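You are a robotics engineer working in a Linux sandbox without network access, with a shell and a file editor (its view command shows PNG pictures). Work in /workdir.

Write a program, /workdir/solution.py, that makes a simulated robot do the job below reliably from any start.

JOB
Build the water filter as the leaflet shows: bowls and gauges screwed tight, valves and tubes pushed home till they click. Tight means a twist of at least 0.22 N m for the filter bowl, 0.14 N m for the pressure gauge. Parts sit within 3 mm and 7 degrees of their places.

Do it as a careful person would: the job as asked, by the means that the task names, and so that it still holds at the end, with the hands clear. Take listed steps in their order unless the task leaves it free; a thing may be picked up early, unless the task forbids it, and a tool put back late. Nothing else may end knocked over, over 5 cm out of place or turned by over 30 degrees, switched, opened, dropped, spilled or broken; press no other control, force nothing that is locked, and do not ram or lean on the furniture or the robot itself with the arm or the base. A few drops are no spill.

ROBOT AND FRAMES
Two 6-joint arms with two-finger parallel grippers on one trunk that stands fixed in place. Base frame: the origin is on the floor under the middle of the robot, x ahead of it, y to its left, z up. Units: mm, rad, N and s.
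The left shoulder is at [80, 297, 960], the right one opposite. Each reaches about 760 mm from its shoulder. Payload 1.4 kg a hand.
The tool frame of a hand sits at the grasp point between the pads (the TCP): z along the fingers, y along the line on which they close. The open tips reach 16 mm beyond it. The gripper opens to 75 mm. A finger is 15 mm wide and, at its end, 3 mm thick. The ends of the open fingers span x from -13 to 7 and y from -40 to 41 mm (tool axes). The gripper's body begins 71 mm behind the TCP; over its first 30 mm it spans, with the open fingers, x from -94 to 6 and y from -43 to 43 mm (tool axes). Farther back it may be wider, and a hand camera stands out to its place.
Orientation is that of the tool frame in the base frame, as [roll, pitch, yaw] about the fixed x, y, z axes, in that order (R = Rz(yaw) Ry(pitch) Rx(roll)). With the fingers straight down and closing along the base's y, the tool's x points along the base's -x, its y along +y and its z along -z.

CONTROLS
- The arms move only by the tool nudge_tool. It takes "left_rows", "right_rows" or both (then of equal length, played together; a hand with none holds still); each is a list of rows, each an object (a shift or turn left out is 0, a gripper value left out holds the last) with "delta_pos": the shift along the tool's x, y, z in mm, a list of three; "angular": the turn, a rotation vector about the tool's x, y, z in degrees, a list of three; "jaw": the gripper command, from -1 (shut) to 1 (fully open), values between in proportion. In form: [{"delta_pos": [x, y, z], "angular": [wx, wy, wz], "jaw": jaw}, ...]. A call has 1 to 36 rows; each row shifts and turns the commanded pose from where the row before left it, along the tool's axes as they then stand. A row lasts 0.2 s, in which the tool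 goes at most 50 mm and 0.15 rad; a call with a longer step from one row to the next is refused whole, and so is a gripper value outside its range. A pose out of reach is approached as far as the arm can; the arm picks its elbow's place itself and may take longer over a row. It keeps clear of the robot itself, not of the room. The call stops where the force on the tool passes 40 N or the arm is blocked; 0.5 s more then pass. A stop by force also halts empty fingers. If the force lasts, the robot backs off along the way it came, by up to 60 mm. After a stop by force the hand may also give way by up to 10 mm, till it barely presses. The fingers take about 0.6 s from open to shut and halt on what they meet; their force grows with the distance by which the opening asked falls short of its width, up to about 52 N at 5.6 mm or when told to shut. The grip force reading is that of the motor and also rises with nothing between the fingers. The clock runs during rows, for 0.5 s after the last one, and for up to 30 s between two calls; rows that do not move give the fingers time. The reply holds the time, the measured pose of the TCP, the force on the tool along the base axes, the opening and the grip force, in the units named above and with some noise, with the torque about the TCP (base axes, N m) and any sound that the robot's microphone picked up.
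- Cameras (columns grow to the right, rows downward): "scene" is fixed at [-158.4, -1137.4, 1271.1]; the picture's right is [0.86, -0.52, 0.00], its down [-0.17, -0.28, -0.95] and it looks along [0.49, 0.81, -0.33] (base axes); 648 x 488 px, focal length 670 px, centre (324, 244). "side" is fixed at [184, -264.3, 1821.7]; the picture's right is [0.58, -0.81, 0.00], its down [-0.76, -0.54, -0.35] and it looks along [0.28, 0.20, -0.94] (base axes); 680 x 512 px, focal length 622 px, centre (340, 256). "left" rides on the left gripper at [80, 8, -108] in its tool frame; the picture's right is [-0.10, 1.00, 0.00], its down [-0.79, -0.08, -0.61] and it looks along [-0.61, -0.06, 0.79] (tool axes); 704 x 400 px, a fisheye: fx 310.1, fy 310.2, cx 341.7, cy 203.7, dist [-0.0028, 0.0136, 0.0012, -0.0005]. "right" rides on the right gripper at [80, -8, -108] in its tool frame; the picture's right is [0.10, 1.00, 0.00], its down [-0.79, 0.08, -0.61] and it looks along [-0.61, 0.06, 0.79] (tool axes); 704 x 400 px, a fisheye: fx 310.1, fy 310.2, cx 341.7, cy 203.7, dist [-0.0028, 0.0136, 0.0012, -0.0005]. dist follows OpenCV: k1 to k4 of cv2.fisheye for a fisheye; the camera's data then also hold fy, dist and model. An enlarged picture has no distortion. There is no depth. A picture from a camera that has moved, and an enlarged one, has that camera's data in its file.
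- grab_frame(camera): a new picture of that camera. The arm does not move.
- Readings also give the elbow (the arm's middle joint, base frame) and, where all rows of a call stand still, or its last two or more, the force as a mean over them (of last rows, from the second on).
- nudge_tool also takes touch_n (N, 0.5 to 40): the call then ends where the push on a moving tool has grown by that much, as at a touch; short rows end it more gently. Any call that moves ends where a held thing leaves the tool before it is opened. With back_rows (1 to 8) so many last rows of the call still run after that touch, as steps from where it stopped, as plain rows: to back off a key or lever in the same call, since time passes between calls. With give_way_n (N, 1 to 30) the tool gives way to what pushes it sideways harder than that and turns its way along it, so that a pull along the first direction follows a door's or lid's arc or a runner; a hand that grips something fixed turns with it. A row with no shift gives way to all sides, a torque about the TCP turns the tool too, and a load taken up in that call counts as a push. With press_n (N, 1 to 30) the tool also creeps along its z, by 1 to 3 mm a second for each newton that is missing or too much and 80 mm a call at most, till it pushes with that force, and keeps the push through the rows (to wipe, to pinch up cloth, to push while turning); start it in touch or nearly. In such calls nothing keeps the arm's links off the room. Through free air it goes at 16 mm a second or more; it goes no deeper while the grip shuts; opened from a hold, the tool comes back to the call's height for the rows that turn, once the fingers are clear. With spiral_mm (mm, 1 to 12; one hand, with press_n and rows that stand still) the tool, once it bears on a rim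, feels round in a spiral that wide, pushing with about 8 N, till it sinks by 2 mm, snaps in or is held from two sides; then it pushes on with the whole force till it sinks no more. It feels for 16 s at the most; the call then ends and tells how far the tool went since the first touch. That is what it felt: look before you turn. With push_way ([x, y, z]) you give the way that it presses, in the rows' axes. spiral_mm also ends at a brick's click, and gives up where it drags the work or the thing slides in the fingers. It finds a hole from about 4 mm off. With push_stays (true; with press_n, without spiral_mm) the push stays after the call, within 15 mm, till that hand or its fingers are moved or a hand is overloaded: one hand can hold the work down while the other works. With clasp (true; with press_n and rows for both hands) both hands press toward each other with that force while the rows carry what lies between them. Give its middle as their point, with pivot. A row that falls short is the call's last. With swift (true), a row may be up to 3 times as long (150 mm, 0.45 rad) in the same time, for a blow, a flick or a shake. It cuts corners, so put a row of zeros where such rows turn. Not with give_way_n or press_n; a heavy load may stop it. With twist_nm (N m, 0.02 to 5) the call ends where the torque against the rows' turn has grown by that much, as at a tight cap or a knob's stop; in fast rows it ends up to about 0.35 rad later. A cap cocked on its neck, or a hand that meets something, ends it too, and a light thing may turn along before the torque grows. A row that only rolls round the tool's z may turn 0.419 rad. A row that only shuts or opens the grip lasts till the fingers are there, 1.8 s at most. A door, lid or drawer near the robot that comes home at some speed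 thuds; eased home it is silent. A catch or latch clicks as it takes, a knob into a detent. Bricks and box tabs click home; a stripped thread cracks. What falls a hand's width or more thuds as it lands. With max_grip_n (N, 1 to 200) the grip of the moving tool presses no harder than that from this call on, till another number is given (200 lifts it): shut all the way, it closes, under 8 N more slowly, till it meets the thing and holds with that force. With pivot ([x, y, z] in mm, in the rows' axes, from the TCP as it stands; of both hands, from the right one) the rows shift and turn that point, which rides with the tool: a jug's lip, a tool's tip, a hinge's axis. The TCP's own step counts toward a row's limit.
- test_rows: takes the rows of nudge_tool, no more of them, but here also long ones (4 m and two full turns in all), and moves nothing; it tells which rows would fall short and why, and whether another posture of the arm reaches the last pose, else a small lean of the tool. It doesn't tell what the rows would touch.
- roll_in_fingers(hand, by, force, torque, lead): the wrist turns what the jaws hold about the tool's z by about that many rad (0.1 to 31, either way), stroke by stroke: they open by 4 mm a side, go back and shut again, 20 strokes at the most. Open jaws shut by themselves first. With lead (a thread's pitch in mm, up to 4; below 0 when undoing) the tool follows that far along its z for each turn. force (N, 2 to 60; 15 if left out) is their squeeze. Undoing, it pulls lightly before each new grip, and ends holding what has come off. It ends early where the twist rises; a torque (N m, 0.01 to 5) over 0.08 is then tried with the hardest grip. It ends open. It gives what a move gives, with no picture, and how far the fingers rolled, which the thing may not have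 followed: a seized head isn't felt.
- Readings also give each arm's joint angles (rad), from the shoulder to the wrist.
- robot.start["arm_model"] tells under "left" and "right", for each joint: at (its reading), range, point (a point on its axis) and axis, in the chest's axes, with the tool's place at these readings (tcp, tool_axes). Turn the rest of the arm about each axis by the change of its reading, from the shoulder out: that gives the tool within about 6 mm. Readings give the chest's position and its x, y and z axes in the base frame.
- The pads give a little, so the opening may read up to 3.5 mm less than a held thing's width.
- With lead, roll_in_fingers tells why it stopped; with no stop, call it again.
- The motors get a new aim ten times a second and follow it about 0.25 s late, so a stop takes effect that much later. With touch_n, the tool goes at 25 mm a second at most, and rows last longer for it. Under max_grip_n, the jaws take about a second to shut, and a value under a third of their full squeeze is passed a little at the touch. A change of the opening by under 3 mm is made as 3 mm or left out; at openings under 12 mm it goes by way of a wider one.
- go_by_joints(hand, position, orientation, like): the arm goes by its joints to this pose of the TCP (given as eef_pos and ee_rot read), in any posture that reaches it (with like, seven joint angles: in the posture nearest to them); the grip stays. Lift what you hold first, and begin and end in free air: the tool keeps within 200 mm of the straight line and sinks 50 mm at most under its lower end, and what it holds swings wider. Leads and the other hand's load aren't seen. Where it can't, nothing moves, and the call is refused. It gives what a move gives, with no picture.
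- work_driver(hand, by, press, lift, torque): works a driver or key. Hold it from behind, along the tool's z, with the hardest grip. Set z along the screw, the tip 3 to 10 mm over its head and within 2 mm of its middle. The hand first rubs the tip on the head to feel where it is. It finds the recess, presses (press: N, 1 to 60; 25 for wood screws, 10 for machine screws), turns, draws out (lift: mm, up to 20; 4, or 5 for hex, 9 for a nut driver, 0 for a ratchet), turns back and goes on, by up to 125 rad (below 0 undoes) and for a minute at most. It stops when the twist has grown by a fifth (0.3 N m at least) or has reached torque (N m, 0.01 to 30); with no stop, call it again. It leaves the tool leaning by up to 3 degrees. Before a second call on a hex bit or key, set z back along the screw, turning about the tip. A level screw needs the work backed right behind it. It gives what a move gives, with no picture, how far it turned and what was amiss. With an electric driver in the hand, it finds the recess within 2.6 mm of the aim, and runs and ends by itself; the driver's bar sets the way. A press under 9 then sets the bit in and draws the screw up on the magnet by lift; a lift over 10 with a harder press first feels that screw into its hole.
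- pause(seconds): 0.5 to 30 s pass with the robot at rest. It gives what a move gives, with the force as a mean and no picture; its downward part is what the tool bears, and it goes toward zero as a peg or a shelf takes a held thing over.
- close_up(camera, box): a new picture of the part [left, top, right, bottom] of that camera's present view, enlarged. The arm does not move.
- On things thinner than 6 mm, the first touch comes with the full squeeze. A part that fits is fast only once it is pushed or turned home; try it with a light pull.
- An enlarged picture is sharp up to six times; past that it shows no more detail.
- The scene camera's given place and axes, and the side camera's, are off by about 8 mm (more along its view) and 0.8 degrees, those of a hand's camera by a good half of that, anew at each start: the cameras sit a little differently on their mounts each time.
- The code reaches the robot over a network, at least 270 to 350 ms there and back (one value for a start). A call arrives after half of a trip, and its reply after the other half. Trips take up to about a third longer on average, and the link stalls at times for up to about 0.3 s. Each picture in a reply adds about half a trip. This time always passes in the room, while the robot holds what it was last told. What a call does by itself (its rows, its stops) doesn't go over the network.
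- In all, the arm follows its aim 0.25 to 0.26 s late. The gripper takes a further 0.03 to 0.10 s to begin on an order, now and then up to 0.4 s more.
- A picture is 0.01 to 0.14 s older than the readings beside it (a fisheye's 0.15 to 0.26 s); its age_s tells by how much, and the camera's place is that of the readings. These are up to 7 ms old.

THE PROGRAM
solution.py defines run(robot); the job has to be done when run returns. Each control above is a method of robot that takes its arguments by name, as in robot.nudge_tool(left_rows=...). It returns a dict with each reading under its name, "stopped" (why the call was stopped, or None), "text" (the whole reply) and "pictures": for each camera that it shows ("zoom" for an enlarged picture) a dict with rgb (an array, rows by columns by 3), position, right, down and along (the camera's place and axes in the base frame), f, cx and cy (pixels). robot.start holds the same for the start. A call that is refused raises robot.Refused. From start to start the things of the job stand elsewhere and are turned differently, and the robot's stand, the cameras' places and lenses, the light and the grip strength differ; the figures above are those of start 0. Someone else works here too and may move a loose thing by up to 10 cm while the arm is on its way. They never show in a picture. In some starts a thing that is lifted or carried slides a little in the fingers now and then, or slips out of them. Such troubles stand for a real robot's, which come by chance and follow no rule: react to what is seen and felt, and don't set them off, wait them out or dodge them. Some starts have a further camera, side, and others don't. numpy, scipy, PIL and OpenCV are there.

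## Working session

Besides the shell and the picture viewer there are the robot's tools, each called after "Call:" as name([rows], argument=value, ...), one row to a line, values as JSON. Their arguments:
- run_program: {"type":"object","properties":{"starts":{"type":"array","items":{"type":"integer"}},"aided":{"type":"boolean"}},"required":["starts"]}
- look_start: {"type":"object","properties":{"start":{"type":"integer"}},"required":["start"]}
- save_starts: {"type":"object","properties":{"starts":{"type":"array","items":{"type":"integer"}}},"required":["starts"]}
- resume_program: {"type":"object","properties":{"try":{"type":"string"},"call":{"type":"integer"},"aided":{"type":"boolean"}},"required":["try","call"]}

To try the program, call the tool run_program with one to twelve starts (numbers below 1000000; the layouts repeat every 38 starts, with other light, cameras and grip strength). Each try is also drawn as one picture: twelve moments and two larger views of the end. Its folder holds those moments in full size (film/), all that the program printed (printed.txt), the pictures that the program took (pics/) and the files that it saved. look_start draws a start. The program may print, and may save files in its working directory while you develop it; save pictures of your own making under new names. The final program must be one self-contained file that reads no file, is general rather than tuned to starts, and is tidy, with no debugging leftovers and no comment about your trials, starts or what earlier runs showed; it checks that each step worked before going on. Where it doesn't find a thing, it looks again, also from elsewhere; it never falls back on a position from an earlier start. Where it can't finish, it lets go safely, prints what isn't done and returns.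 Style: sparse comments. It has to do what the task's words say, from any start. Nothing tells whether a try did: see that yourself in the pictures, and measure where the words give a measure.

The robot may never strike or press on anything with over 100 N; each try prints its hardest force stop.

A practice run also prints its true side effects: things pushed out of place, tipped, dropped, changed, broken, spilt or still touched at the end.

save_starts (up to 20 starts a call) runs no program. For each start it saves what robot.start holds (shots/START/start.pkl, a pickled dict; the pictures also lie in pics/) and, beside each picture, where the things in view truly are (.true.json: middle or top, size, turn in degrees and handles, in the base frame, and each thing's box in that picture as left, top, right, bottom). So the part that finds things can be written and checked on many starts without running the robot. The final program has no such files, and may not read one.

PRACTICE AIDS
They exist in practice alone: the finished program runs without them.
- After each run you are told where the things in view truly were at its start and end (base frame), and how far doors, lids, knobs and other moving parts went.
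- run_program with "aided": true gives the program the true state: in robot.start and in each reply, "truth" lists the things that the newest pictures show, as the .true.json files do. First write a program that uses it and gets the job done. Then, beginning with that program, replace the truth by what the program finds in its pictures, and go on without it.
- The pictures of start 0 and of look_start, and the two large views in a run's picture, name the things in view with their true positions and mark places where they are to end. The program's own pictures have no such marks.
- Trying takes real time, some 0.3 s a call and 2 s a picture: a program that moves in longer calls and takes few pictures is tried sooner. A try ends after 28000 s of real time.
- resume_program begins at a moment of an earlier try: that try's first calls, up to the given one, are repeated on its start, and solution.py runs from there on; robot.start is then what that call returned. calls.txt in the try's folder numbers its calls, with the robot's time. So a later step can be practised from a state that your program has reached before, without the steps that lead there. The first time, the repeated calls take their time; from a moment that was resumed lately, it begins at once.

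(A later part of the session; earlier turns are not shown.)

```bash
cd /workdir/dev; wc -l p*.py hooks.py; cat build.sh devsol.sh; nproc; cat p0_base.py p1_vision.py
```

```text
   103 p0_base.py
   342 p1_vision.py
    56 p2_kin.py
   153 p3_things.py
   245 p4_arm.py
   339 p5_bench.py
   177 p6_plan.py
   148 p7_hand.py
   222 p8_job.py
    38 pl1.py
    16 pl2.py
     6 pl3.py
    12 pl4.py
     6 pl5.py
    28 pl6.py
    19 pl7.py
    26 pl8.py
   238 hooks.py
  2174 total
#!/bin/bash
cat /workdir/dev/p[0-8]*.py > /workdir/solution.py; wc -l /workdir/solution.py
#!/bin/bash
cat > /workdir/solution.py <<'F'
import sys
sys.path.insert(0,'/workdir/dev')
from hooks import *
def run(robot): whole(robot)
F
2
"""Builds the water filter: gaskets, cartridges, bowls, gauges, valves, tubes. Units are mm, rad and N."""
import collections
import contextlib
import copy
import functools
import itertools

import cv2
import numpy as np
from scipy.spatial import ConvexHull
from scipy.spatial.transform import Rotation

DEG = np.pi / 180
X, Y, Z = np.eye(3)
BENCH_X, BENCH_Y = (-255, 295), (-550, 550)


class Trouble(Exception):
    """A step did not work out; the caller looks again and retries."""


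# ---------------------------------------------------------------- poses

def unit(v):
    v = np.asarray(v, float)
    return v / np.maximum(np.linalg.norm(v, axis=-1, keepdims=True), 1e-12)


def norm(v):
    return np.linalg.norm(v, axis=-1)


def wrap(a):
    return (a + np.pi) % (2 * np.pi) - np.pi


def shift(x=0.0, y=0.0, z=0.0):
    p = np.stack(np.broadcast_arrays(x, y, z), -1)
    T = np.tile(np.eye(4), p.shape[:-1] + (1, 1))
    T[..., :3, 3] = p
    return T


def turn(axis, a):
    a = np.asarray(a, float)
    i, j = (axis + 1) % 3, (axis + 2) % 3
    T = np.tile(np.eye(4), a.shape + (1, 1))
    T[..., i, i] = T[..., j, j] = np.cos(a)
    T[..., j, i], T[..., i, j] = np.sin(a), -np.sin(a)
    return T


def rx(a):
    return turn(0, a)


def ry(a):
    return turn(1, a)


def rz(a):
    return turn(2, a)


def inv(T):
    return np.linalg.inv(T)


def apply(T, p):
    return np.asarray(p, float) @ np.swapaxes(T[..., :3, :3], -1, -2) + (T[:3, 3] if T.ndim == 2 else T[..., None, :3, 3])


def motion(d, pivot=(0, 0, 0)):
    """The pose change of a shift d[:3] and a rotation vector d[3:] about the pivot."""
    T = np.tile(np.eye(4), d.shape[:-1] + (1, 1))
    T[..., :3, :3] = Rotation.from_rotvec(d[..., 3:]).as_matrix()
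    T[..., :3, 3] = d[..., :3] + pivot - T[..., :3, :3] @ pivot
    return T


def between(A, B):
    """Shift and rotation vector, in outer axes, that take pose A to pose B."""
    turned = Rotation.from_matrix(B[..., :3, :3] @ np.swapaxes(A[..., :3, :3], -1, -2))
    return np.concatenate([B[..., :3, 3] - A[..., :3, 3], turned.as_rotvec()], -1)


def moved(T, d):
    return motion(np.asarray(d, float), T[:3, 3]) @ T


def spread(mm, deg, axes=None):
    """Covariance of a pose change, from standard deviations along the given axes."""
    S = np.diag(np.r_[np.broadcast_to(mm, 3), np.broadcast_to(deg, 3) * DEG] ** 2.0)
    if axes is None:
        return S
    B = np.kron(np.eye(2), axes[:3, :3])
    return B @ S @ B.T


def grid(*axes):
    return [a.ravel() for a in np.meshgrid(*axes, indexing='ij')]


# ---------------------------------------------------------------- shapes

# log(red / green), log(blue / green), log(brightness)
PAINT = {k: np.array(v) for k, v in dict(
    white=(0, 0, 5.25), steel=(0, 0.02, 4.6), grey=(-0.01, 0.04, 4.9), dark=(0, 0, 3.5), bench=(0.2, -0.23, 4.55),
    wood=(0.16, -0.27, 4.9), blue=(-0.25, 0.45, 4.15), azure=(-0.42, 0.6, 4.35), red=(1.05, -0.15, 4.1),
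    rubber=(0.82, -0.17, 4.4), green=(-0.66, -0.48, 3.9), copper=(0.53, -0.57, 4.25), brass=(0.2, -0.61, 4.6),
    glass=(-0.04, 0.08, 4.35), case=(0.12, -0.19, 4.2), nut=(0.36, -0.95, 3.9),
    paper=(0.03, -0.04, 4.8), any=(0.08, -0.09, 4.6)).items()}
WEIGHT, SHADE, FAINT = np.array([1, 1, 0.25], np.float32), (0.1, -0.05), 0.2


class Rod:
    """A cylinder or ring along z; seen tells how plainly its edges show."""

    def __init__(self, r, z0, z1, paint, at=(0, 0), bore=0.0, seen=1):
        self.r, self.z0, self.z1, self.bore, self.seen = r, z0, z1, bore, seen
        self.at, self.paint = np.array([*at, 0.0]), PAINT[paint]
        self.middle, self.radius = self.at + Z * (z0 + z1) / 2, np.hypot(r, (z1 - z0) / 2)

    def hit(self, eye, rays):
        o = eye - self.at
        a = rays[:, 0] ** 2 + rays[:, 1] ** 2 + 1e-12
        mid = -(rays[:, :2] @ o[:2]) / a
        miss = o[:2] @ o[:2] - a * mid ** 2
        half = np.sqrt(np.maximum(self.r ** 2 - miss, 0) / a)
        ends = (np.array([[self.z0], [self.z1]]) - o[2]) / (rays[:, 2] + 1e-12)
        near, far = np.maximum(mid - half, ends.min(0)), np.minimum(mid + half, ends.max(0))
        if self.bore:
            half = np.sqrt(np.maximum(self.bore ** 2 - miss, 0) / a)
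            near = np.where(abs(near - mid) < half, mid + half, near)
        return np.where((near < far) & (near > 0), near, np.inf)

    def outline(self, eye, step):
        """Points on edges that may show, with their tangents and outward directions."""
        parts = []
        for r, side in ((self.r, 1), (self.bore, -1)):
            if r:
                a = np.linspace(0, 2 * np.pi, int(np.clip(6.3 * r / step, 16, 72)), endpoint=False)
                out = np.c_[np.cos(a), np.sin(a), 0 * a]
                parts += [np.c_[self.at + r * out + z * Z, np.cross(Z, out), side * out] for z in (self.z0, self.z1)]
        o, length = eye - self.at, self.z1 - self.z0
        if norm(o[:2]) > self.r and length > 3:
            n = int(np.clip(length / step, 4, 30))
            z = self.z0 + (np.arange(n)[:, None] + 0.5) / n * length
            for side in (1, -1):
                a = np.arctan2(o[1], o[0]) + side * np.arccos(self.r / norm(o[:2]))
                out = np.array([np.cos(a), np.sin(a), 0])
                parts.append(np.c_[self.at + self.r * out + z * Z, np.tile(np.r_[Z, out], (n, 1))])
        return np.vstack(parts)

    def gap(self, p):
        a = np.hypot(p[..., 0] - self.at[0], p[..., 1] - self.at[1]) - self.r
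        b = np.maximum(self.z0 - p[..., 2], p[..., 2] - self.z1)
        return np.hypot(np.maximum(a, 0), np.maximum(b, 0)) + np.minimum(np.maximum(a, b), 0)


class Block:
    """A convex solid given by its corners."""

    def __init__(self, corners, paint, seen=1):
        c = self.corners = np.array(corners, float)
        hull = ConvexHull(c)
        self.planes = np.unique(hull.equations.round(5), axis=0)
        self.paint, self.seen, self.edges = PAINT[paint], seen, []
        self.middle = c.mean(0)
        self.radius = norm(c - self.middle).max()
        for i, others in enumerate(hull.neighbors):
            for k, j in enumerate(others):
                m, n = hull.equations[[i, j], :3]
                if i < j and m @ n < 0.9999:
                    self.edges.append((*c[np.delete(hull.simplices[i], k)], m, n))

    def hit(self, eye, rays):
        rate = rays @ self.planes[:, :3].T + 1e-12
        t = -(self.planes @ np.r_[eye, 1]) / rate
        near, far = np.where(rate < 0, t, -np.inf).max(1), np.where(rate > 0, t, np.inf).min(1)
        return np.where((near < far) & (near > 0), near, np.inf)

    def outline(self, eye, step):
        parts = [np.zeros((0, 9))]
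        for a, b, m, n in self.edges:
            if ((eye - a) @ m) * ((eye - a) @ n) < 0:
                k = int(np.clip(norm(b - a) / step, 2, 40))
                u = (np.arange(k)[:, None] + 0.5) / k
                parts.append(np.c_[a + u * (b - a), np.tile(np.r_[unit(b - a), m + n], (k, 1))])
        return np.vstack(parts)

    def gap(self, p):
        return (p @ self.planes[:, :3].T + self.planes[:, 3]).max(-1)


def box(x, y, z, paint, seen=1):
    return Block(list(itertools.product(x, y, z)), paint, seen)


class Body:
    """Solids that share one pose; the hull is what must not be touched."""

    def __init__(self, solids, T=None, hull=None):
        self.solids, self.T, self.hull = solids, T, hull or solids
        self.middle = np.mean([s.middle for s in self.hull], 0)
        self.radius = max(norm(s.middle - self.middle) + s.radius for s in self.hull)

    def at(self, T):
        return Body(self.solids, T, self.hull)

    @property
    def centre(self):
        return apply(self.T, self.middle)

    def gap(self, points):
        p = apply(inv(self.T), points)
        return np.min([s.gap(p) for s in self.hull], 0)


def cast(eye, rays, bodies, ground='bench'):
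    """Distance and paint of what each ray meets first, and whether it passes through glass."""
    depth = np.where(rays[:, 2] < 0, (-5 - eye[2]) / np.minimum(rays[:, 2], -1e-6), 1e6)
    end = eye + rays * depth[:, None]
    inside = (end[:, :1] > BENCH_X[0]) & (end[:, :1] < BENCH_X[1]) & (abs(end[:, 1:2]) < BENCH_Y[1])
    paint, glass, depth = np.where(inside, PAINT[ground], PAINT['any']), np.full(len(rays), np.inf), depth + 30
    for body in bodies:
        v = body.centre - eye
        some = np.flatnonzero(v @ v - (rays @ v) ** 2 < body.radius ** 2)
        if len(some):
            o, d = apply(inv(body.T), eye), rays[some] @ body.T[:3, :3]
            for solid in body.solids:
                t = solid.hit(o, d)
                if solid.paint is PAINT['glass']:
                    glass[some] = np.minimum(glass[some], t)
                else:
                    nearer = t < depth[some]
                    depth[some[nearer]], paint[some[nearer]] = t[nearer], solid.paint
    return depth, paint, glass < depth


# ---------------------------------------------------------------- seeing

def tint(rgb):
    v = np.log(rgb + np.float32(8))
    return np.stack([v[..., 0] - v[..., 1], v[..., 2] - v[..., 1], (v[..., 0] + v[..., 1] + v[..., 2]) / 3], -1)


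def sample(image, uv):
    uv = np.ascontiguousarray(uv, np.float32)
    return cv2.remap(image, uv, None, cv2.INTER_LINEAR, borderMode=cv2.BORDER_REPLICATE)


def hue_miss(seen, paint):
    """Squared distance of tints from a paint, whose colour may fade in the shade."""
    a, b = (seen[..., k] - paint[..., k] for k in (0, 1))
    u, v = (SHADE[k] - paint[..., k] for k in (0, 1))
    fade = np.clip((a * u + b * v) / (u * u + v * v), 0, np.clip(paint[..., 2] - seen[..., 2], 0, 0.65))
    return (a - fade * u) ** 2 + (b - fade * v) ** 2


def likeness(inner, outer, paint, behind):
    """How well (0 to 1) the tints on both sides of an edge fit the expected ones."""
    want, got = ((paint - behind) * WEIGHT).astype(np.float32), (inner - outer) * WEIGHT
    along = np.einsum('...i,...i->...', got, want)
    size = np.sqrt(np.einsum('...i,...i->...', got, got)) + 1e-6
    full, slack = norm(want), (0.14 + 0.3 * norm(paint[..., :2])) ** 2
    # between like paints any step will do
    way = np.where(full < FAINT, 0.7, np.clip(along / (full * size + 1e-9), 0, 1))
    return way * np.minimum(size / (0.55 * np.maximum(full, 0.06)), 1) * np.exp(-hue_miss(inner, paint) / (2 * slack))


def closeness(seen, paint):
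    """How well (0 to 1) tints suit a paint."""
    slack = 0.09 + 0.25 * norm(paint[..., :2])
    return np.exp(-hue_miss(seen, paint) / (2 * slack ** 2) - (seen[..., 2] - paint[..., 2]) ** 2 / 0.9).astype(np.float32)


class Fit:
    """A pose change about a pivot, the share and number of edge points that agree, and its information."""

    def __init__(self, step=np.zeros(6), share=0.0, count=0, info=np.zeros((6, 6)), pull=np.zeros(6)):
        self.step, self.share, self.count, self.info, self.pull = step, share, count, info, pull
        self.strain = step @ (pull - info @ step)


class View:
    """An undistorted picture and the pose of its camera."""

    def __init__(self, picture, T, balance=1.0, ground='bench'):
        self.ground, self.contrast = ground, FAINT
        self.f, self.centre, self.T = picture['f'], np.array([picture['cx'], picture['cy']]), T
        self.rgb, self.balance = cv2.GaussianBlur(picture['rgb'].astype(np.float32), (0, 0), 0.8), 1.0
        self.size = np.array(self.rgb.shape[1::-1])
        self.recolour(balance)

    def recolour(self, gains):
        self.rgb, self.balance = self.rgb * np.float32(gains), self.balance * gains
        self.tint = tint(self.rgb)

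    def pixel(self, points):
        p = apply(inv(self.T), points)
        return self.centre + self.f * p[..., :2] / np.maximum(p[..., 2:], 1.0)

    def shows(self, uv, border=4):
        return np.all((uv > border) & (uv < self.size - 1 - border), -1)

    def rays(self, uv):
        d = (np.asarray(uv, float) - self.centre) / self.f
        return unit(np.concatenate([d, np.ones_like(d[..., :1])], -1) @ self.T[:3, :3].T)

    def on_level(self, uv, z):
        d = self.rays(uv)
        return self.T[:3, 3] + d * (z - self.T[2, 3]) / np.minimum(d[..., 2:], -1e-3)

    def edges(self, bodies, others, spacing=6):
        """The bodies' visible edges: points, outward directions, their paint and the paint behind."""
        eye, rows = self.T[:3, 3], [np.zeros((0, 13))]
        for body in bodies:
            o, R = apply(inv(body.T), eye), body.T[:3, :3]
            for solid in body.solids:
                if solid.seen:
                    e = solid.outline(o, spacing * norm(o - solid.middle) / self.f)
                    rows.append(np.c_[apply(body.T, e[:, :3]), e[:, 3:6] @ R.T, e[:, 6:] @ R.T,
                                      np.tile([*solid.paint, solid.seen], (len(e), 1))])
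        rows = np.vstack(rows)
        points, tangent, out, paint, seen = np.split(rows[self.shows(self.pixel(rows[:, :3]))], [3, 6, 9, 12], 1)
        far = norm(points - eye)
        side = unit(np.cross(points - eye, tangent))
        side *= np.sign(np.sum(side * out, 1))[:, None]
        beside = points + side * np.maximum(0.5, 1.5 * far / self.f)[:, None]
        rays = unit(np.vstack([beside, points - 0.002 * side]) - eye)
        depth, behind, veiled = cast(eye, rays, [*bodies, *others], self.ground)
        depth, behind, veiled = depth.reshape(2, -1), behind[:len(points)], veiled.reshape(2, -1, 1)
        behind = np.where(veiled[0], 0.3 * behind + 0.7 * PAINT['glass'], behind)
        keep = (depth[0] > far - 4) & (depth[1] > far - 3) & ~veiled[1, :, 0] & (norm((paint - behind) * WEIGHT * seen) > self.contrast)
        return points[keep], side[keep], paint[keep], behind[keep]

    def flow(self, points, pivot):
        """Pixel motion of points for small pose changes about the pivot."""
        R = self.T[:3, :3]
        p = (points - self.T[:3, 3]) @ R
        A = (R.T[:2] - p[:, :2, None] / p[:, 2, None, None] * R.T[2]) * (self.f / p[:, 2, None, None])
        return np.concatenate([A, np.cross((points - pivot)[:, None], A)], 2)

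    def match(self, uv, normal, paint, behind, width):
        inner, outer = sample(self.tint, uv - width * normal), sample(self.tint, uv + width * normal)
        return likeness(inner, outer, paint, behind) * self.shows(uv, 1)

    def search(self, bodies, others, pivot, prior):
        """A coarse pose change, found by sampling the prior and narrowing down."""
        points, side, paint, behind = self.edges(bodies, others)
        if len(points) < 10:
            return np.zeros(6)
        rng = np.random.default_rng(0)
        some = rng.permutation(len(points))[:160]
        points, side, paint, behind = points[some], side[some], paint[some], behind[some]
        uv, J = self.pixel(points), self.flow(points, pivot)
        normal = unit(self.pixel(points + 0.1 * side) - uv)
        root = np.linalg.cholesky(prior + 1e-12 * np.eye(6))
        reach = np.sqrt(np.mean(np.sum((J @ root) ** 2, 2)))
        best, scale, count = np.zeros((1, 6)), 1.2, 2500
        while True:
            tries = np.vstack([best, best[rng.integers(len(best), size=count)]
                               + scale * rng.standard_normal((count, 6)) @ root.T])
            at = uv + (tries @ J.reshape(-1, 6).T).reshape(len(tries), -1, 2)
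            score = self.match(at, normal, paint, behind, np.clip(0.4 * reach * scale, 2.5, 10)).mean(1)
            score -= 0.002 * np.sum(np.linalg.solve(root, tries.T) ** 2, 0)
            best, scale, count = tries[np.argsort(-score)[:12]], scale * 0.55, 600
            if reach * scale < 1.5:
                return best[0]

    def offsets(self, points, side, paint, behind, reach):
        """How far (pixels, outward) the picture's edges lie from the expected ones, and how alike they are."""
        uv = self.pixel(points)
        normal = unit(self.pixel(points + 0.1 * side) - uv)
        s = np.arange(-reach - 4, reach + 4.1)
        line, along = uv[:, None] + s[:, None] * normal[:, None], normal[:, None, ::-1] * [1, -1]
        rgb = sum(sample(self.rgb, line + k * along) for k in (-1, 0, 1)) / 3
        t = tint(rgb)
        like = likeness(t[:, 1:-7], t[:, 7:-1], paint[:, None], behind[:, None])
        slope = rgb[:, 2:] - rgb[:, :-2]
        sharp = norm((t[:, 5:-3] - t[:, 3:-5]) * WEIGHT)
        k = np.argmax(like ** 2 * np.sqrt(sharp) * np.exp(-0.5 * (s[4:-4] / reach) ** 2), 1)
        i = np.arange(len(k))
        near = k[:, None] + np.arange(7)
        rise = np.einsum('nkc,nc->nk', slope[i[:, None], near], rgb[i, k + 7] - rgb[i, k + 1])
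        rise = np.maximum(rise - 0.35 * rise.max(1, keepdims=True), 0) + 1e-9
        return np.sum(rise * s[near + 1], 1) / rise.sum(1), like[i, k], normal

    def agreement(self, body, others):
        """How many of the body's edge points should show, and how many do."""
        edges = self.edges([body], others, 3)
        if len(edges[0]) == 0:
            return 0, 0.0
        off, like, _ = self.offsets(*edges, 4)
        return len(off), np.sum(np.minimum(2 * like, 1) * np.exp(-off ** 2 / 6))

    def cover(self, body, others):
        """What share of the body is in view, and how well the colours there suit it."""
        eye, u = self.T[:3, 3], np.linspace(-1, 1, 44)
        ahead = unit(body.centre - eye)
        side = unit(np.cross(ahead, self.T[:3, 1]))
        points = body.centre + body.radius * np.c_[*grid(u, u)] @ [side, np.cross(ahead, side)]
        rays, uv = unit(points - eye), self.pixel(points)
        (own, paint, glass), bare = cast(eye, rays, [body]), cast(eye, rays, [])[0]
        depth, _, veiled = cast(eye, rays, others)
        whole = (own < bare) & ~glass
        shown = whole & (own < depth + 3) & ~veiled & self.shows(uv)
        if shown.sum() < 10:
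            return 0.0, 0.0
        return shown.sum() / whole.sum(), np.minimum(1.5 * closeness(sample(self.tint, uv[None, shown])[0], paint[shown]), 1).mean()

    def unexplained(self, bodies):
        """Where (0 to 1) the picture shows something else than these bodies."""
        seen = self.tint[2::4, 2::4]
        v, u = grid(*(2 + 4.0 * np.arange(n) for n in seen.shape[:2]))
        eye, rays = self.T[:3, 3], self.rays(np.c_[u, v])
        depth, paint, _ = cast(eye, rays, bodies)
        known = (depth < cast(eye, rays, [])[0]) * np.minimum(2 * closeness(seen.reshape(-1, 3), paint), 1)
        return cv2.resize(1 - cv2.dilate(known.reshape(seen.shape[:2]), np.ones((3, 3))), tuple(self.size))

    def fit(self, bodies, others, pivot, prior):
        """The common pose change that lays the bodies' edges onto the picture's."""
        d = self.search(bodies, others, pivot, prior)
        stiff = inv(prior + 1e-12 * np.eye(6))
        for reach in (9, 6, 4, 3):
            change = motion(d, pivot)
            points, side, paint, behind = self.edges([b.at(change @ b.T) for b in bodies], others)
            if len(points) < 10:
                return Fit()
            off, like, normal = self.offsets(points, side, paint, behind, reach)
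            J = np.einsum('ni,nij->nj', normal, self.flow(points, pivot + d[:3]))
            step, swell = np.zeros(6), 0.0
            for soft in np.maximum(reach * np.array([0.6, 0.4, 0.25, 0.2]), 0.7):
                w = (like > 0.25) * like / (1 + ((off - J @ step - swell) / soft) ** 2) ** 2 / 2.0
                # all edges may also seem a little swollen or shrunk
                share = w / (w.sum() + 1 / 0.3 ** 2)
                A = w[:, None] * J - np.outer(share, w @ J)
                step = np.linalg.solve(A.T @ J + stiff, A.T @ off - stiff @ d)
                swell = share @ (off - J @ step)
            d = d + step
        good = (abs(off - J @ step - swell) < 1.3 + 0.2 * self.f / norm(points - self.T[:3, 3])) & (like > 0.35)
        return Fit(d, good.mean(), int(good.sum()), A.T @ J, (A.T @ J + stiff) @ d)
```

```bash
cd /workdir/dev; cat p2_kin.py p3_things.py
```

```text
# ---------------------------------------------------------------- arm geometry

UPPER, FORE, BEND, WRIST, SHOULDER = 264.0, 252.3, 0.2403, 74.0, 20.0
TOOL = np.array([44.0, 0, 166.4])
# the elbow stays bent: a nearly straight arm aims badly
LOW = np.array([-1.75, -1.5, 0.56, -1.536, -1.53, -2.059])
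HIGH = np.array([1.75, 2.0, 3.0, 1.536, 1.53, 2.059])
AXES = np.array([Z, Y, Y, Y, -X, -Z])
MASSES = [(1, 1.47, (0, 0, 130)), (2, 0.98, (0, 0, 125)), (3, 0.47, (-40, 0, 60)), (4, 0.37, (0, 0, 35)), (5, 0.7, (0, 0, 80))]


def chain(base, q):
    """The six joint frames and the tool frame."""
    q = np.moveaxis(np.asarray(q, float), -1, 0)
    links = [rz(q[0]), shift(SHOULDER) @ ry(q[1]), shift(z=UPPER) @ ry(q[2] - BEND), shift(z=FORE) @ ry(q[3] + BEND),
             shift(z=WRIST) @ rx(-q[4]), rz(-q[5]), shift(*TOOL)]
    return list(itertools.accumulate(links, np.matmul, initial=base))[1:]


def solve(base, T):
    """Joint angles for tool poses; out of reach, those of the stretched arm."""
    T = inv(base) @ T
    w = T[..., :3, 3] - T[..., :3, :3] @ TOOL
    q0 = np.arctan2(w[..., 1], w[..., 0])
    R = rz(-q0) @ T
    pitch = np.arctan2(R[..., 0, 2], R[..., 2, 2]) % (2 * np.pi)
    r, z = norm(w[..., :2]) - SHOULDER - WRIST * np.sin(pitch), w[..., 2] - WRIST * np.cos(pitch)
    elbow = np.arccos(np.clip((r * r + z * z - UPPER ** 2 - FORE ** 2) / (2 * UPPER * FORE), -1, 1))
    q1 = np.arctan2(r, z) - np.arctan2(FORE * np.sin(elbow), UPPER + FORE * np.cos(elbow))
    return np.stack([q0, q1, elbow + BEND, pitch - q1 - elbow - BEND, np.arcsin(np.clip(R[..., 1, 2], -1, 1)),
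                     np.arctan2(-R[..., 1, 0], R[..., 1, 1])], -1)


def slack(q):
    """How far the joints are from their limits."""
    return np.minimum(q - LOW, HIGH - q).min(-1)


def weight_torques(frames):
    return np.array([sum(9.81e-3 * m * np.cross(apply(frames[k], c) - F[:3, 3], -Z) @ F[:3, :3] @ AXES[j]
                         for k, m, c in MASSES if k >= j) for j, F in enumerate(frames[:6])])


def aim(heading, tilt, spin=0.0):
    """A tool orientation: fingers down, then tilted toward the heading with the camera underneath."""
    return rz(heading) @ ry(np.pi - tilt) @ rz(spin)


def camera_mount(side):
    along = unit([-80, -8 * side, 104])
    right = unit(np.array([-0.0985 * side, 1, 0]) - along * (along @ [-0.0985 * side, 1, 0]))
    T = shift(80, 8 * side, -108)
    T[:3, :3] = np.c_[right, np.cross(along, right), along]
    return T


# ---------------------------------------------------------------- the things, in the manifold's frame (z = 0 on the bench)

DECK, NECK_TOP, NOZZLE_TOP, STUB_TOP, STUD_TOP = 30.0, 49.4, 64.5, 49.7, 40.8
NECKS = [(8.5, 80), (8.5, 0), (8.5, -80)]
STUDS = [(29.2, 148), (29.2, -148)]
STUBS = [(-32.7, 148), (-32.7, -148)]

MANIFOLD = Body([box((-55, 55), (-175, 175), (4, DECK), 'white', 0), box((-57.3, 57.3), (-179.5, 179.5), (1, 4), 'steel')]
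                + [box((-12, 12), (y, y * 203 / 175), (0, 7), 'steel', 0) for y in (175, -175)]
                + [Rod(20.7, DECK, NECK_TOP, 'white', p) for p in NECKS]
                + [Rod(5.6, NECK_TOP, NOZZLE_TOP - 1.2, 'blue', p) for p in NECKS]
                + [Rod(6.08, DECK, STUB_TOP, 'copper', p) for p in STUBS]
                + [Rod(4.86, DECK, STUD_TOP - 2, 'brass', p) for p in STUDS], np.eye(4))
LEAFLET = Body([Block([(x, y, z) for y in (-210, 210) for x, z in ((0, 0), (150, 261), (152, 260), (3, 0))], 'white')], None,
               [Block([(x, y, z) for y in (-214, 214) for x, z in ((-4, 0), (148, 265), (205, 265), (205, 0))], 'white')])
WALL = Body([], np.eye(4), [box((BENCH_X[1], 400), (-900, 900), (0, 900), 'any')])
STAND = [box((-150, 40), (-100, 100), (700, 1400), 'any'), box((-150, 190), (-470, 470), (600, 850), 'any'),
         *(Rod(55, 850, 1000, 'any', (60, y)) for y in (300, -300))]
RACK = Body([box((-21, 21), (-124, 124), (0, 5), 'wood', 0)]
            + [box((7 * s, 14.5 * s), (-124, 124), (4, 12), 'wood', 0) for s in (1, -1)])
STUMP = Body([Rod(17, 0, 20, 'wood', seen=0)])
HOLDER = Body([box((-50, 50), (-17, 17), (0, 20), 'wood', 0)])


HEADINGS = np.arange(24) * 15 * DEG


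class Kind(Body):
    """A sort of part, standing on its z = 0 end.

    rests: poses in which it can be found, the usual one first; probes: (x, y, z, toward the eye, sideways, weight, paint) to spot it by;
    grips: (height, width, tilts in degrees, how far the grasp point stays short of the axis).
    """

    def __init__(self, name, solids, hull, rests, probes, grips, force=200.0, round=True):
        super().__init__(solids, None, hull)
        self.name, self.rests, self.probes, self.force, self.round = name, rests, probes, force, round
        self.height = max(s.z1 for s in self.hull if isinstance(s, Rod))
        grips = np.array([(h, w, t * DEG, b) for h, w, tilts, b in grips for t in tilts])
        self.levels, self.widths, self.tilts, short = grips.T
        self.grasps = shift(z=self.levels[:, None]) @ aim(HEADINGS, self.tilts[:, None]) @ shift(z=-short[:, None])


def lying(radius, height, roll=0.0):
    return shift(z=radius) @ ry(90 * DEG) @ rz(roll * DEG) @ shift(z=-height / 2)


def disc(r, z, paint, weight=1.0):
    return [(r * np.cos(a), r * np.sin(a), z, 0, 0, weight, paint) for a in np.arange(6) * 60 * DEG]


def flank(r, heights, paint):
    return [(0, 0, z, *probe, paint) for z in heights for probe in ((r, 0, 1), (0, r + 7, -0.4), (0, -r - 7, -0.4))]


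def cartridge(name, paint):
    solids = [Rod(17.5, 0, 5.5, 'grey'), Rod(17.5, 5.5, 80, paint), Rod(17.5, 80, 85, 'grey'), Rod(8.75, 84, 85.1, paint)]
    return Kind(name, solids, [Rod(17.5, 0, 85, paint)], [shift(), lying(17.5, 85)],
                flank(17.5, (15, 30, 45, 60, 72), paint) + disc(13, 85, 'grey'),
                [(68, 35, range(-60, 91, 10), 2), (55, 35, range(-90, 91, 15), 2)])


def valve(name, paint):
    solids = [Rod(13, 0, 18, paint), Rod(13, 18, 30, 'nut'), Rod(13, 30, 48, paint),
              box((-20.2, -17), (-3.4, 3.4), (12.2, 37.8), paint)]
    return Kind(name, solids, [Rod(13, 0, 48, paint), box((-20.5, -12), (-3.6, 3.6), (12, 38), paint)],
                [lying(13, 48, -120), lying(13, 48, 120), shift()], flank(13, (5, 13, 35, 43), paint) + flank(13, [24], 'nut'),
                [(38, 26, range(-60, 71, 10), 5), (42, 26, [*range(-60, 71, 5), -90, 90], 11), (8, 26, range(110, 251, 20), 11)], round=False)


def tube(name, paint):
    return Kind(name, [Rod(6.3, 0, 75, paint)], None, [shift(z=4), lying(6.3, 75)], flank(6.3, (28, 40, 52, 64, 72), paint),
                [(62, 12.5, range(-60, 91, 10), 3), (62, 12.5, range(-70, 91, 20), 11)])


GASKET = Kind('gasket', [Rod(28, 0, 6, 'rubber', bore=21.9)], None, [shift(z=12), shift()], disc(25, 6, 'rubber') + disc(11, 6, 'rubber', -0.7),
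              [(3, 56, range(0, 51, 5), 10), (11, 56, range(10, 51, 10), 8)], force=6.0)
CARTRIDGES = [cartridge('sediment cartridge', 'paper'), cartridge('carbon cartridge', 'dark'),
              cartridge('polishing cartridge', 'green')]
BOWL = Kind('bowl', [Rod(28, 0, 15.7, 'blue', bore=22.2), Rod(24, 15.7, 103.5, 'glass', seen=0), Rod(25.9, 103.5, 107.8, 'blue'),
                     Rod(16.9, 107.8, 127, 'blue')],
            [Rod(28, 0, 15.7, 'blue'), Rod(26, 15.7, 108.5, 'blue'), Rod(17, 108.5, 127, 'blue')], [lying(27, 127), shift()],
            flank(28, (4, 12), 'blue') + flank(17, (114, 123), 'blue') + flank(22, (40, 60, 80), 'glass'),
            [(124, 34, range(-90, 91, 10), 8), (88, 52, range(-100, 101, 10), 3), (64, 52, range(-150, 151, 15), 11),
             (8, 56, range(100, 261, 10), 8)])
GAUGE = Kind('gauge', [Rod(12.2, 0, 14, 'nut'), Rod(18.5, 14, 33.9, 'case', seen=9), Rod(20, 15.5, 32.5, 'case', seen=9),
                       Rod(17.72, 33.95, 34, 'white')], [Rod(13, 0, 14, 'nut'), Rod(20, 14, 34, 'case')], [shift()],
             disc(9, 34, 'white') + disc(27, 34, 'white', -0.7), [(26, 40, range(-50, 66, 5), 8)])
VALVES = [valve('inlet valve', 'red'), valve('outlet valve', 'azure')]
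TUBES = [tube('inlet tube', 'red'), tube('outlet tube', 'azure')]


class Part(Body):
    """One loose part; T is None while its place is not known; home is how it last rested, gripped how it lay in the hand."""

    def __init__(self, kind):
        super().__init__(kind.solids, None, kind.hull)
        self.kind, self.home, self.gripped = kind, kind.rests[0], None
        self.doubt, self.sure, self.fast, self.fitted = 0.0, kind.round, False, False


# ---------------------------------------------------------------- the hand

# z, back edge x, inner and outer y beyond the half opening
FINGER = np.array([(16, -5.8, 0, 2.6), (-10.5, -25.8, 0, 7.2), (-55, -72, 4.7, 25.5)])
FRONT = 6.5


@functools.lru_cache(8)
def hand_body(gap):
    def section(z, back, inner, outer):
        return [(FRONT, inner, z), (FRONT, outer, z), (back, inner, z), (back, inner + 2, z)]
    fingers = [Block((np.array(section(*a) + section(*b)) + Y * gap / 2) * [1, s, 1], 'dark')
               for s in (1, -1) for a, b in zip(FINGER, FINGER[1:])]
    return Body(fingers + [box((-94, 6), (-55, 55), (-100, -56), 'dark', 0)])


@functools.lru_cache(32)
def hand_balls(gap, side):
    """Balls (x, y, z, radius) in the tool frame that cover the hand and its camera."""
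    balls = []
    for z in (16, 10, 3, -4, -10.5, -22, -33, -44, -55):
        back, inner, outer = (np.interp(-z, -FINGER[:, 0], FINGER[:, k]) for k in (1, 2, 3))
        for u in np.linspace(0, 1, min(int((FRONT - back) / 8) + 2, 5)):
            for y in (inner, outer + u * (inner + 2 - outer))[:1 if u == 1 else 2]:
                balls += [(FRONT + u * (back - FRONT), s * (gap / 2 + y), z, 0) for s in (1, -1)]
    balls += [(x, s * (gap / 2 + 25), z, 1) for x in np.linspace(-95, FRONT, 9) for z in (-56, -68) for s in (1, -1)]
    balls += [(x, y, -74, 18) for x in (-79, -56, -32, -9) for y in (-36, -12, 12, 36)]
    balls += [(-44, 0, z, 42) for z in (-105, -135, -165)] + [(-85, 0, -166, 36)]
    return np.array(balls + [(80, 8 * side, -108, 21), (88, 8 * side, -119, 21), (45, 0, -108, 14), (15, 0, -105, 18)])


@functools.cache
def part_balls(kind):
    """Points on a part's hull."""
    rings = [(s.r * np.cos(a), s.r * np.sin(a), z, 0) for s in kind.hull if isinstance(s, Rod)
             for z in np.linspace(s.z0, s.z1, int((s.z1 - s.z0) / 25) + 2) for a in np.arange(8) * 45 * DEG]
    return np.array(rings + [(*c, 0) for s in kind.hull if isinstance(s, Block) for c in s.corners])


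def clearance(centres, radii, bodies, floor=0.0, far=25.0):
    """For each row of ball centres, the least distance to the bodies and the floor (at most far)."""
    points, size = centres.reshape(-1, 3), np.broadcast_to(radii, centres.shape[:-1]).ravel()
    gap = np.minimum(points[:, 2] - floor - size, far)
    square, largest = np.einsum('ij,ij->i', points, points), size.max(initial=0)
    for body in bodies:
        c = body.centre
        near = np.flatnonzero(square - 2 * points @ c + c @ c < (body.radius + far + largest) ** 2)
        if len(near):
            gap[near] = np.minimum(gap[near], body.gap(points[near]) - size[near])
    return gap.reshape(centres.shape[:-1]).min(-1)
```

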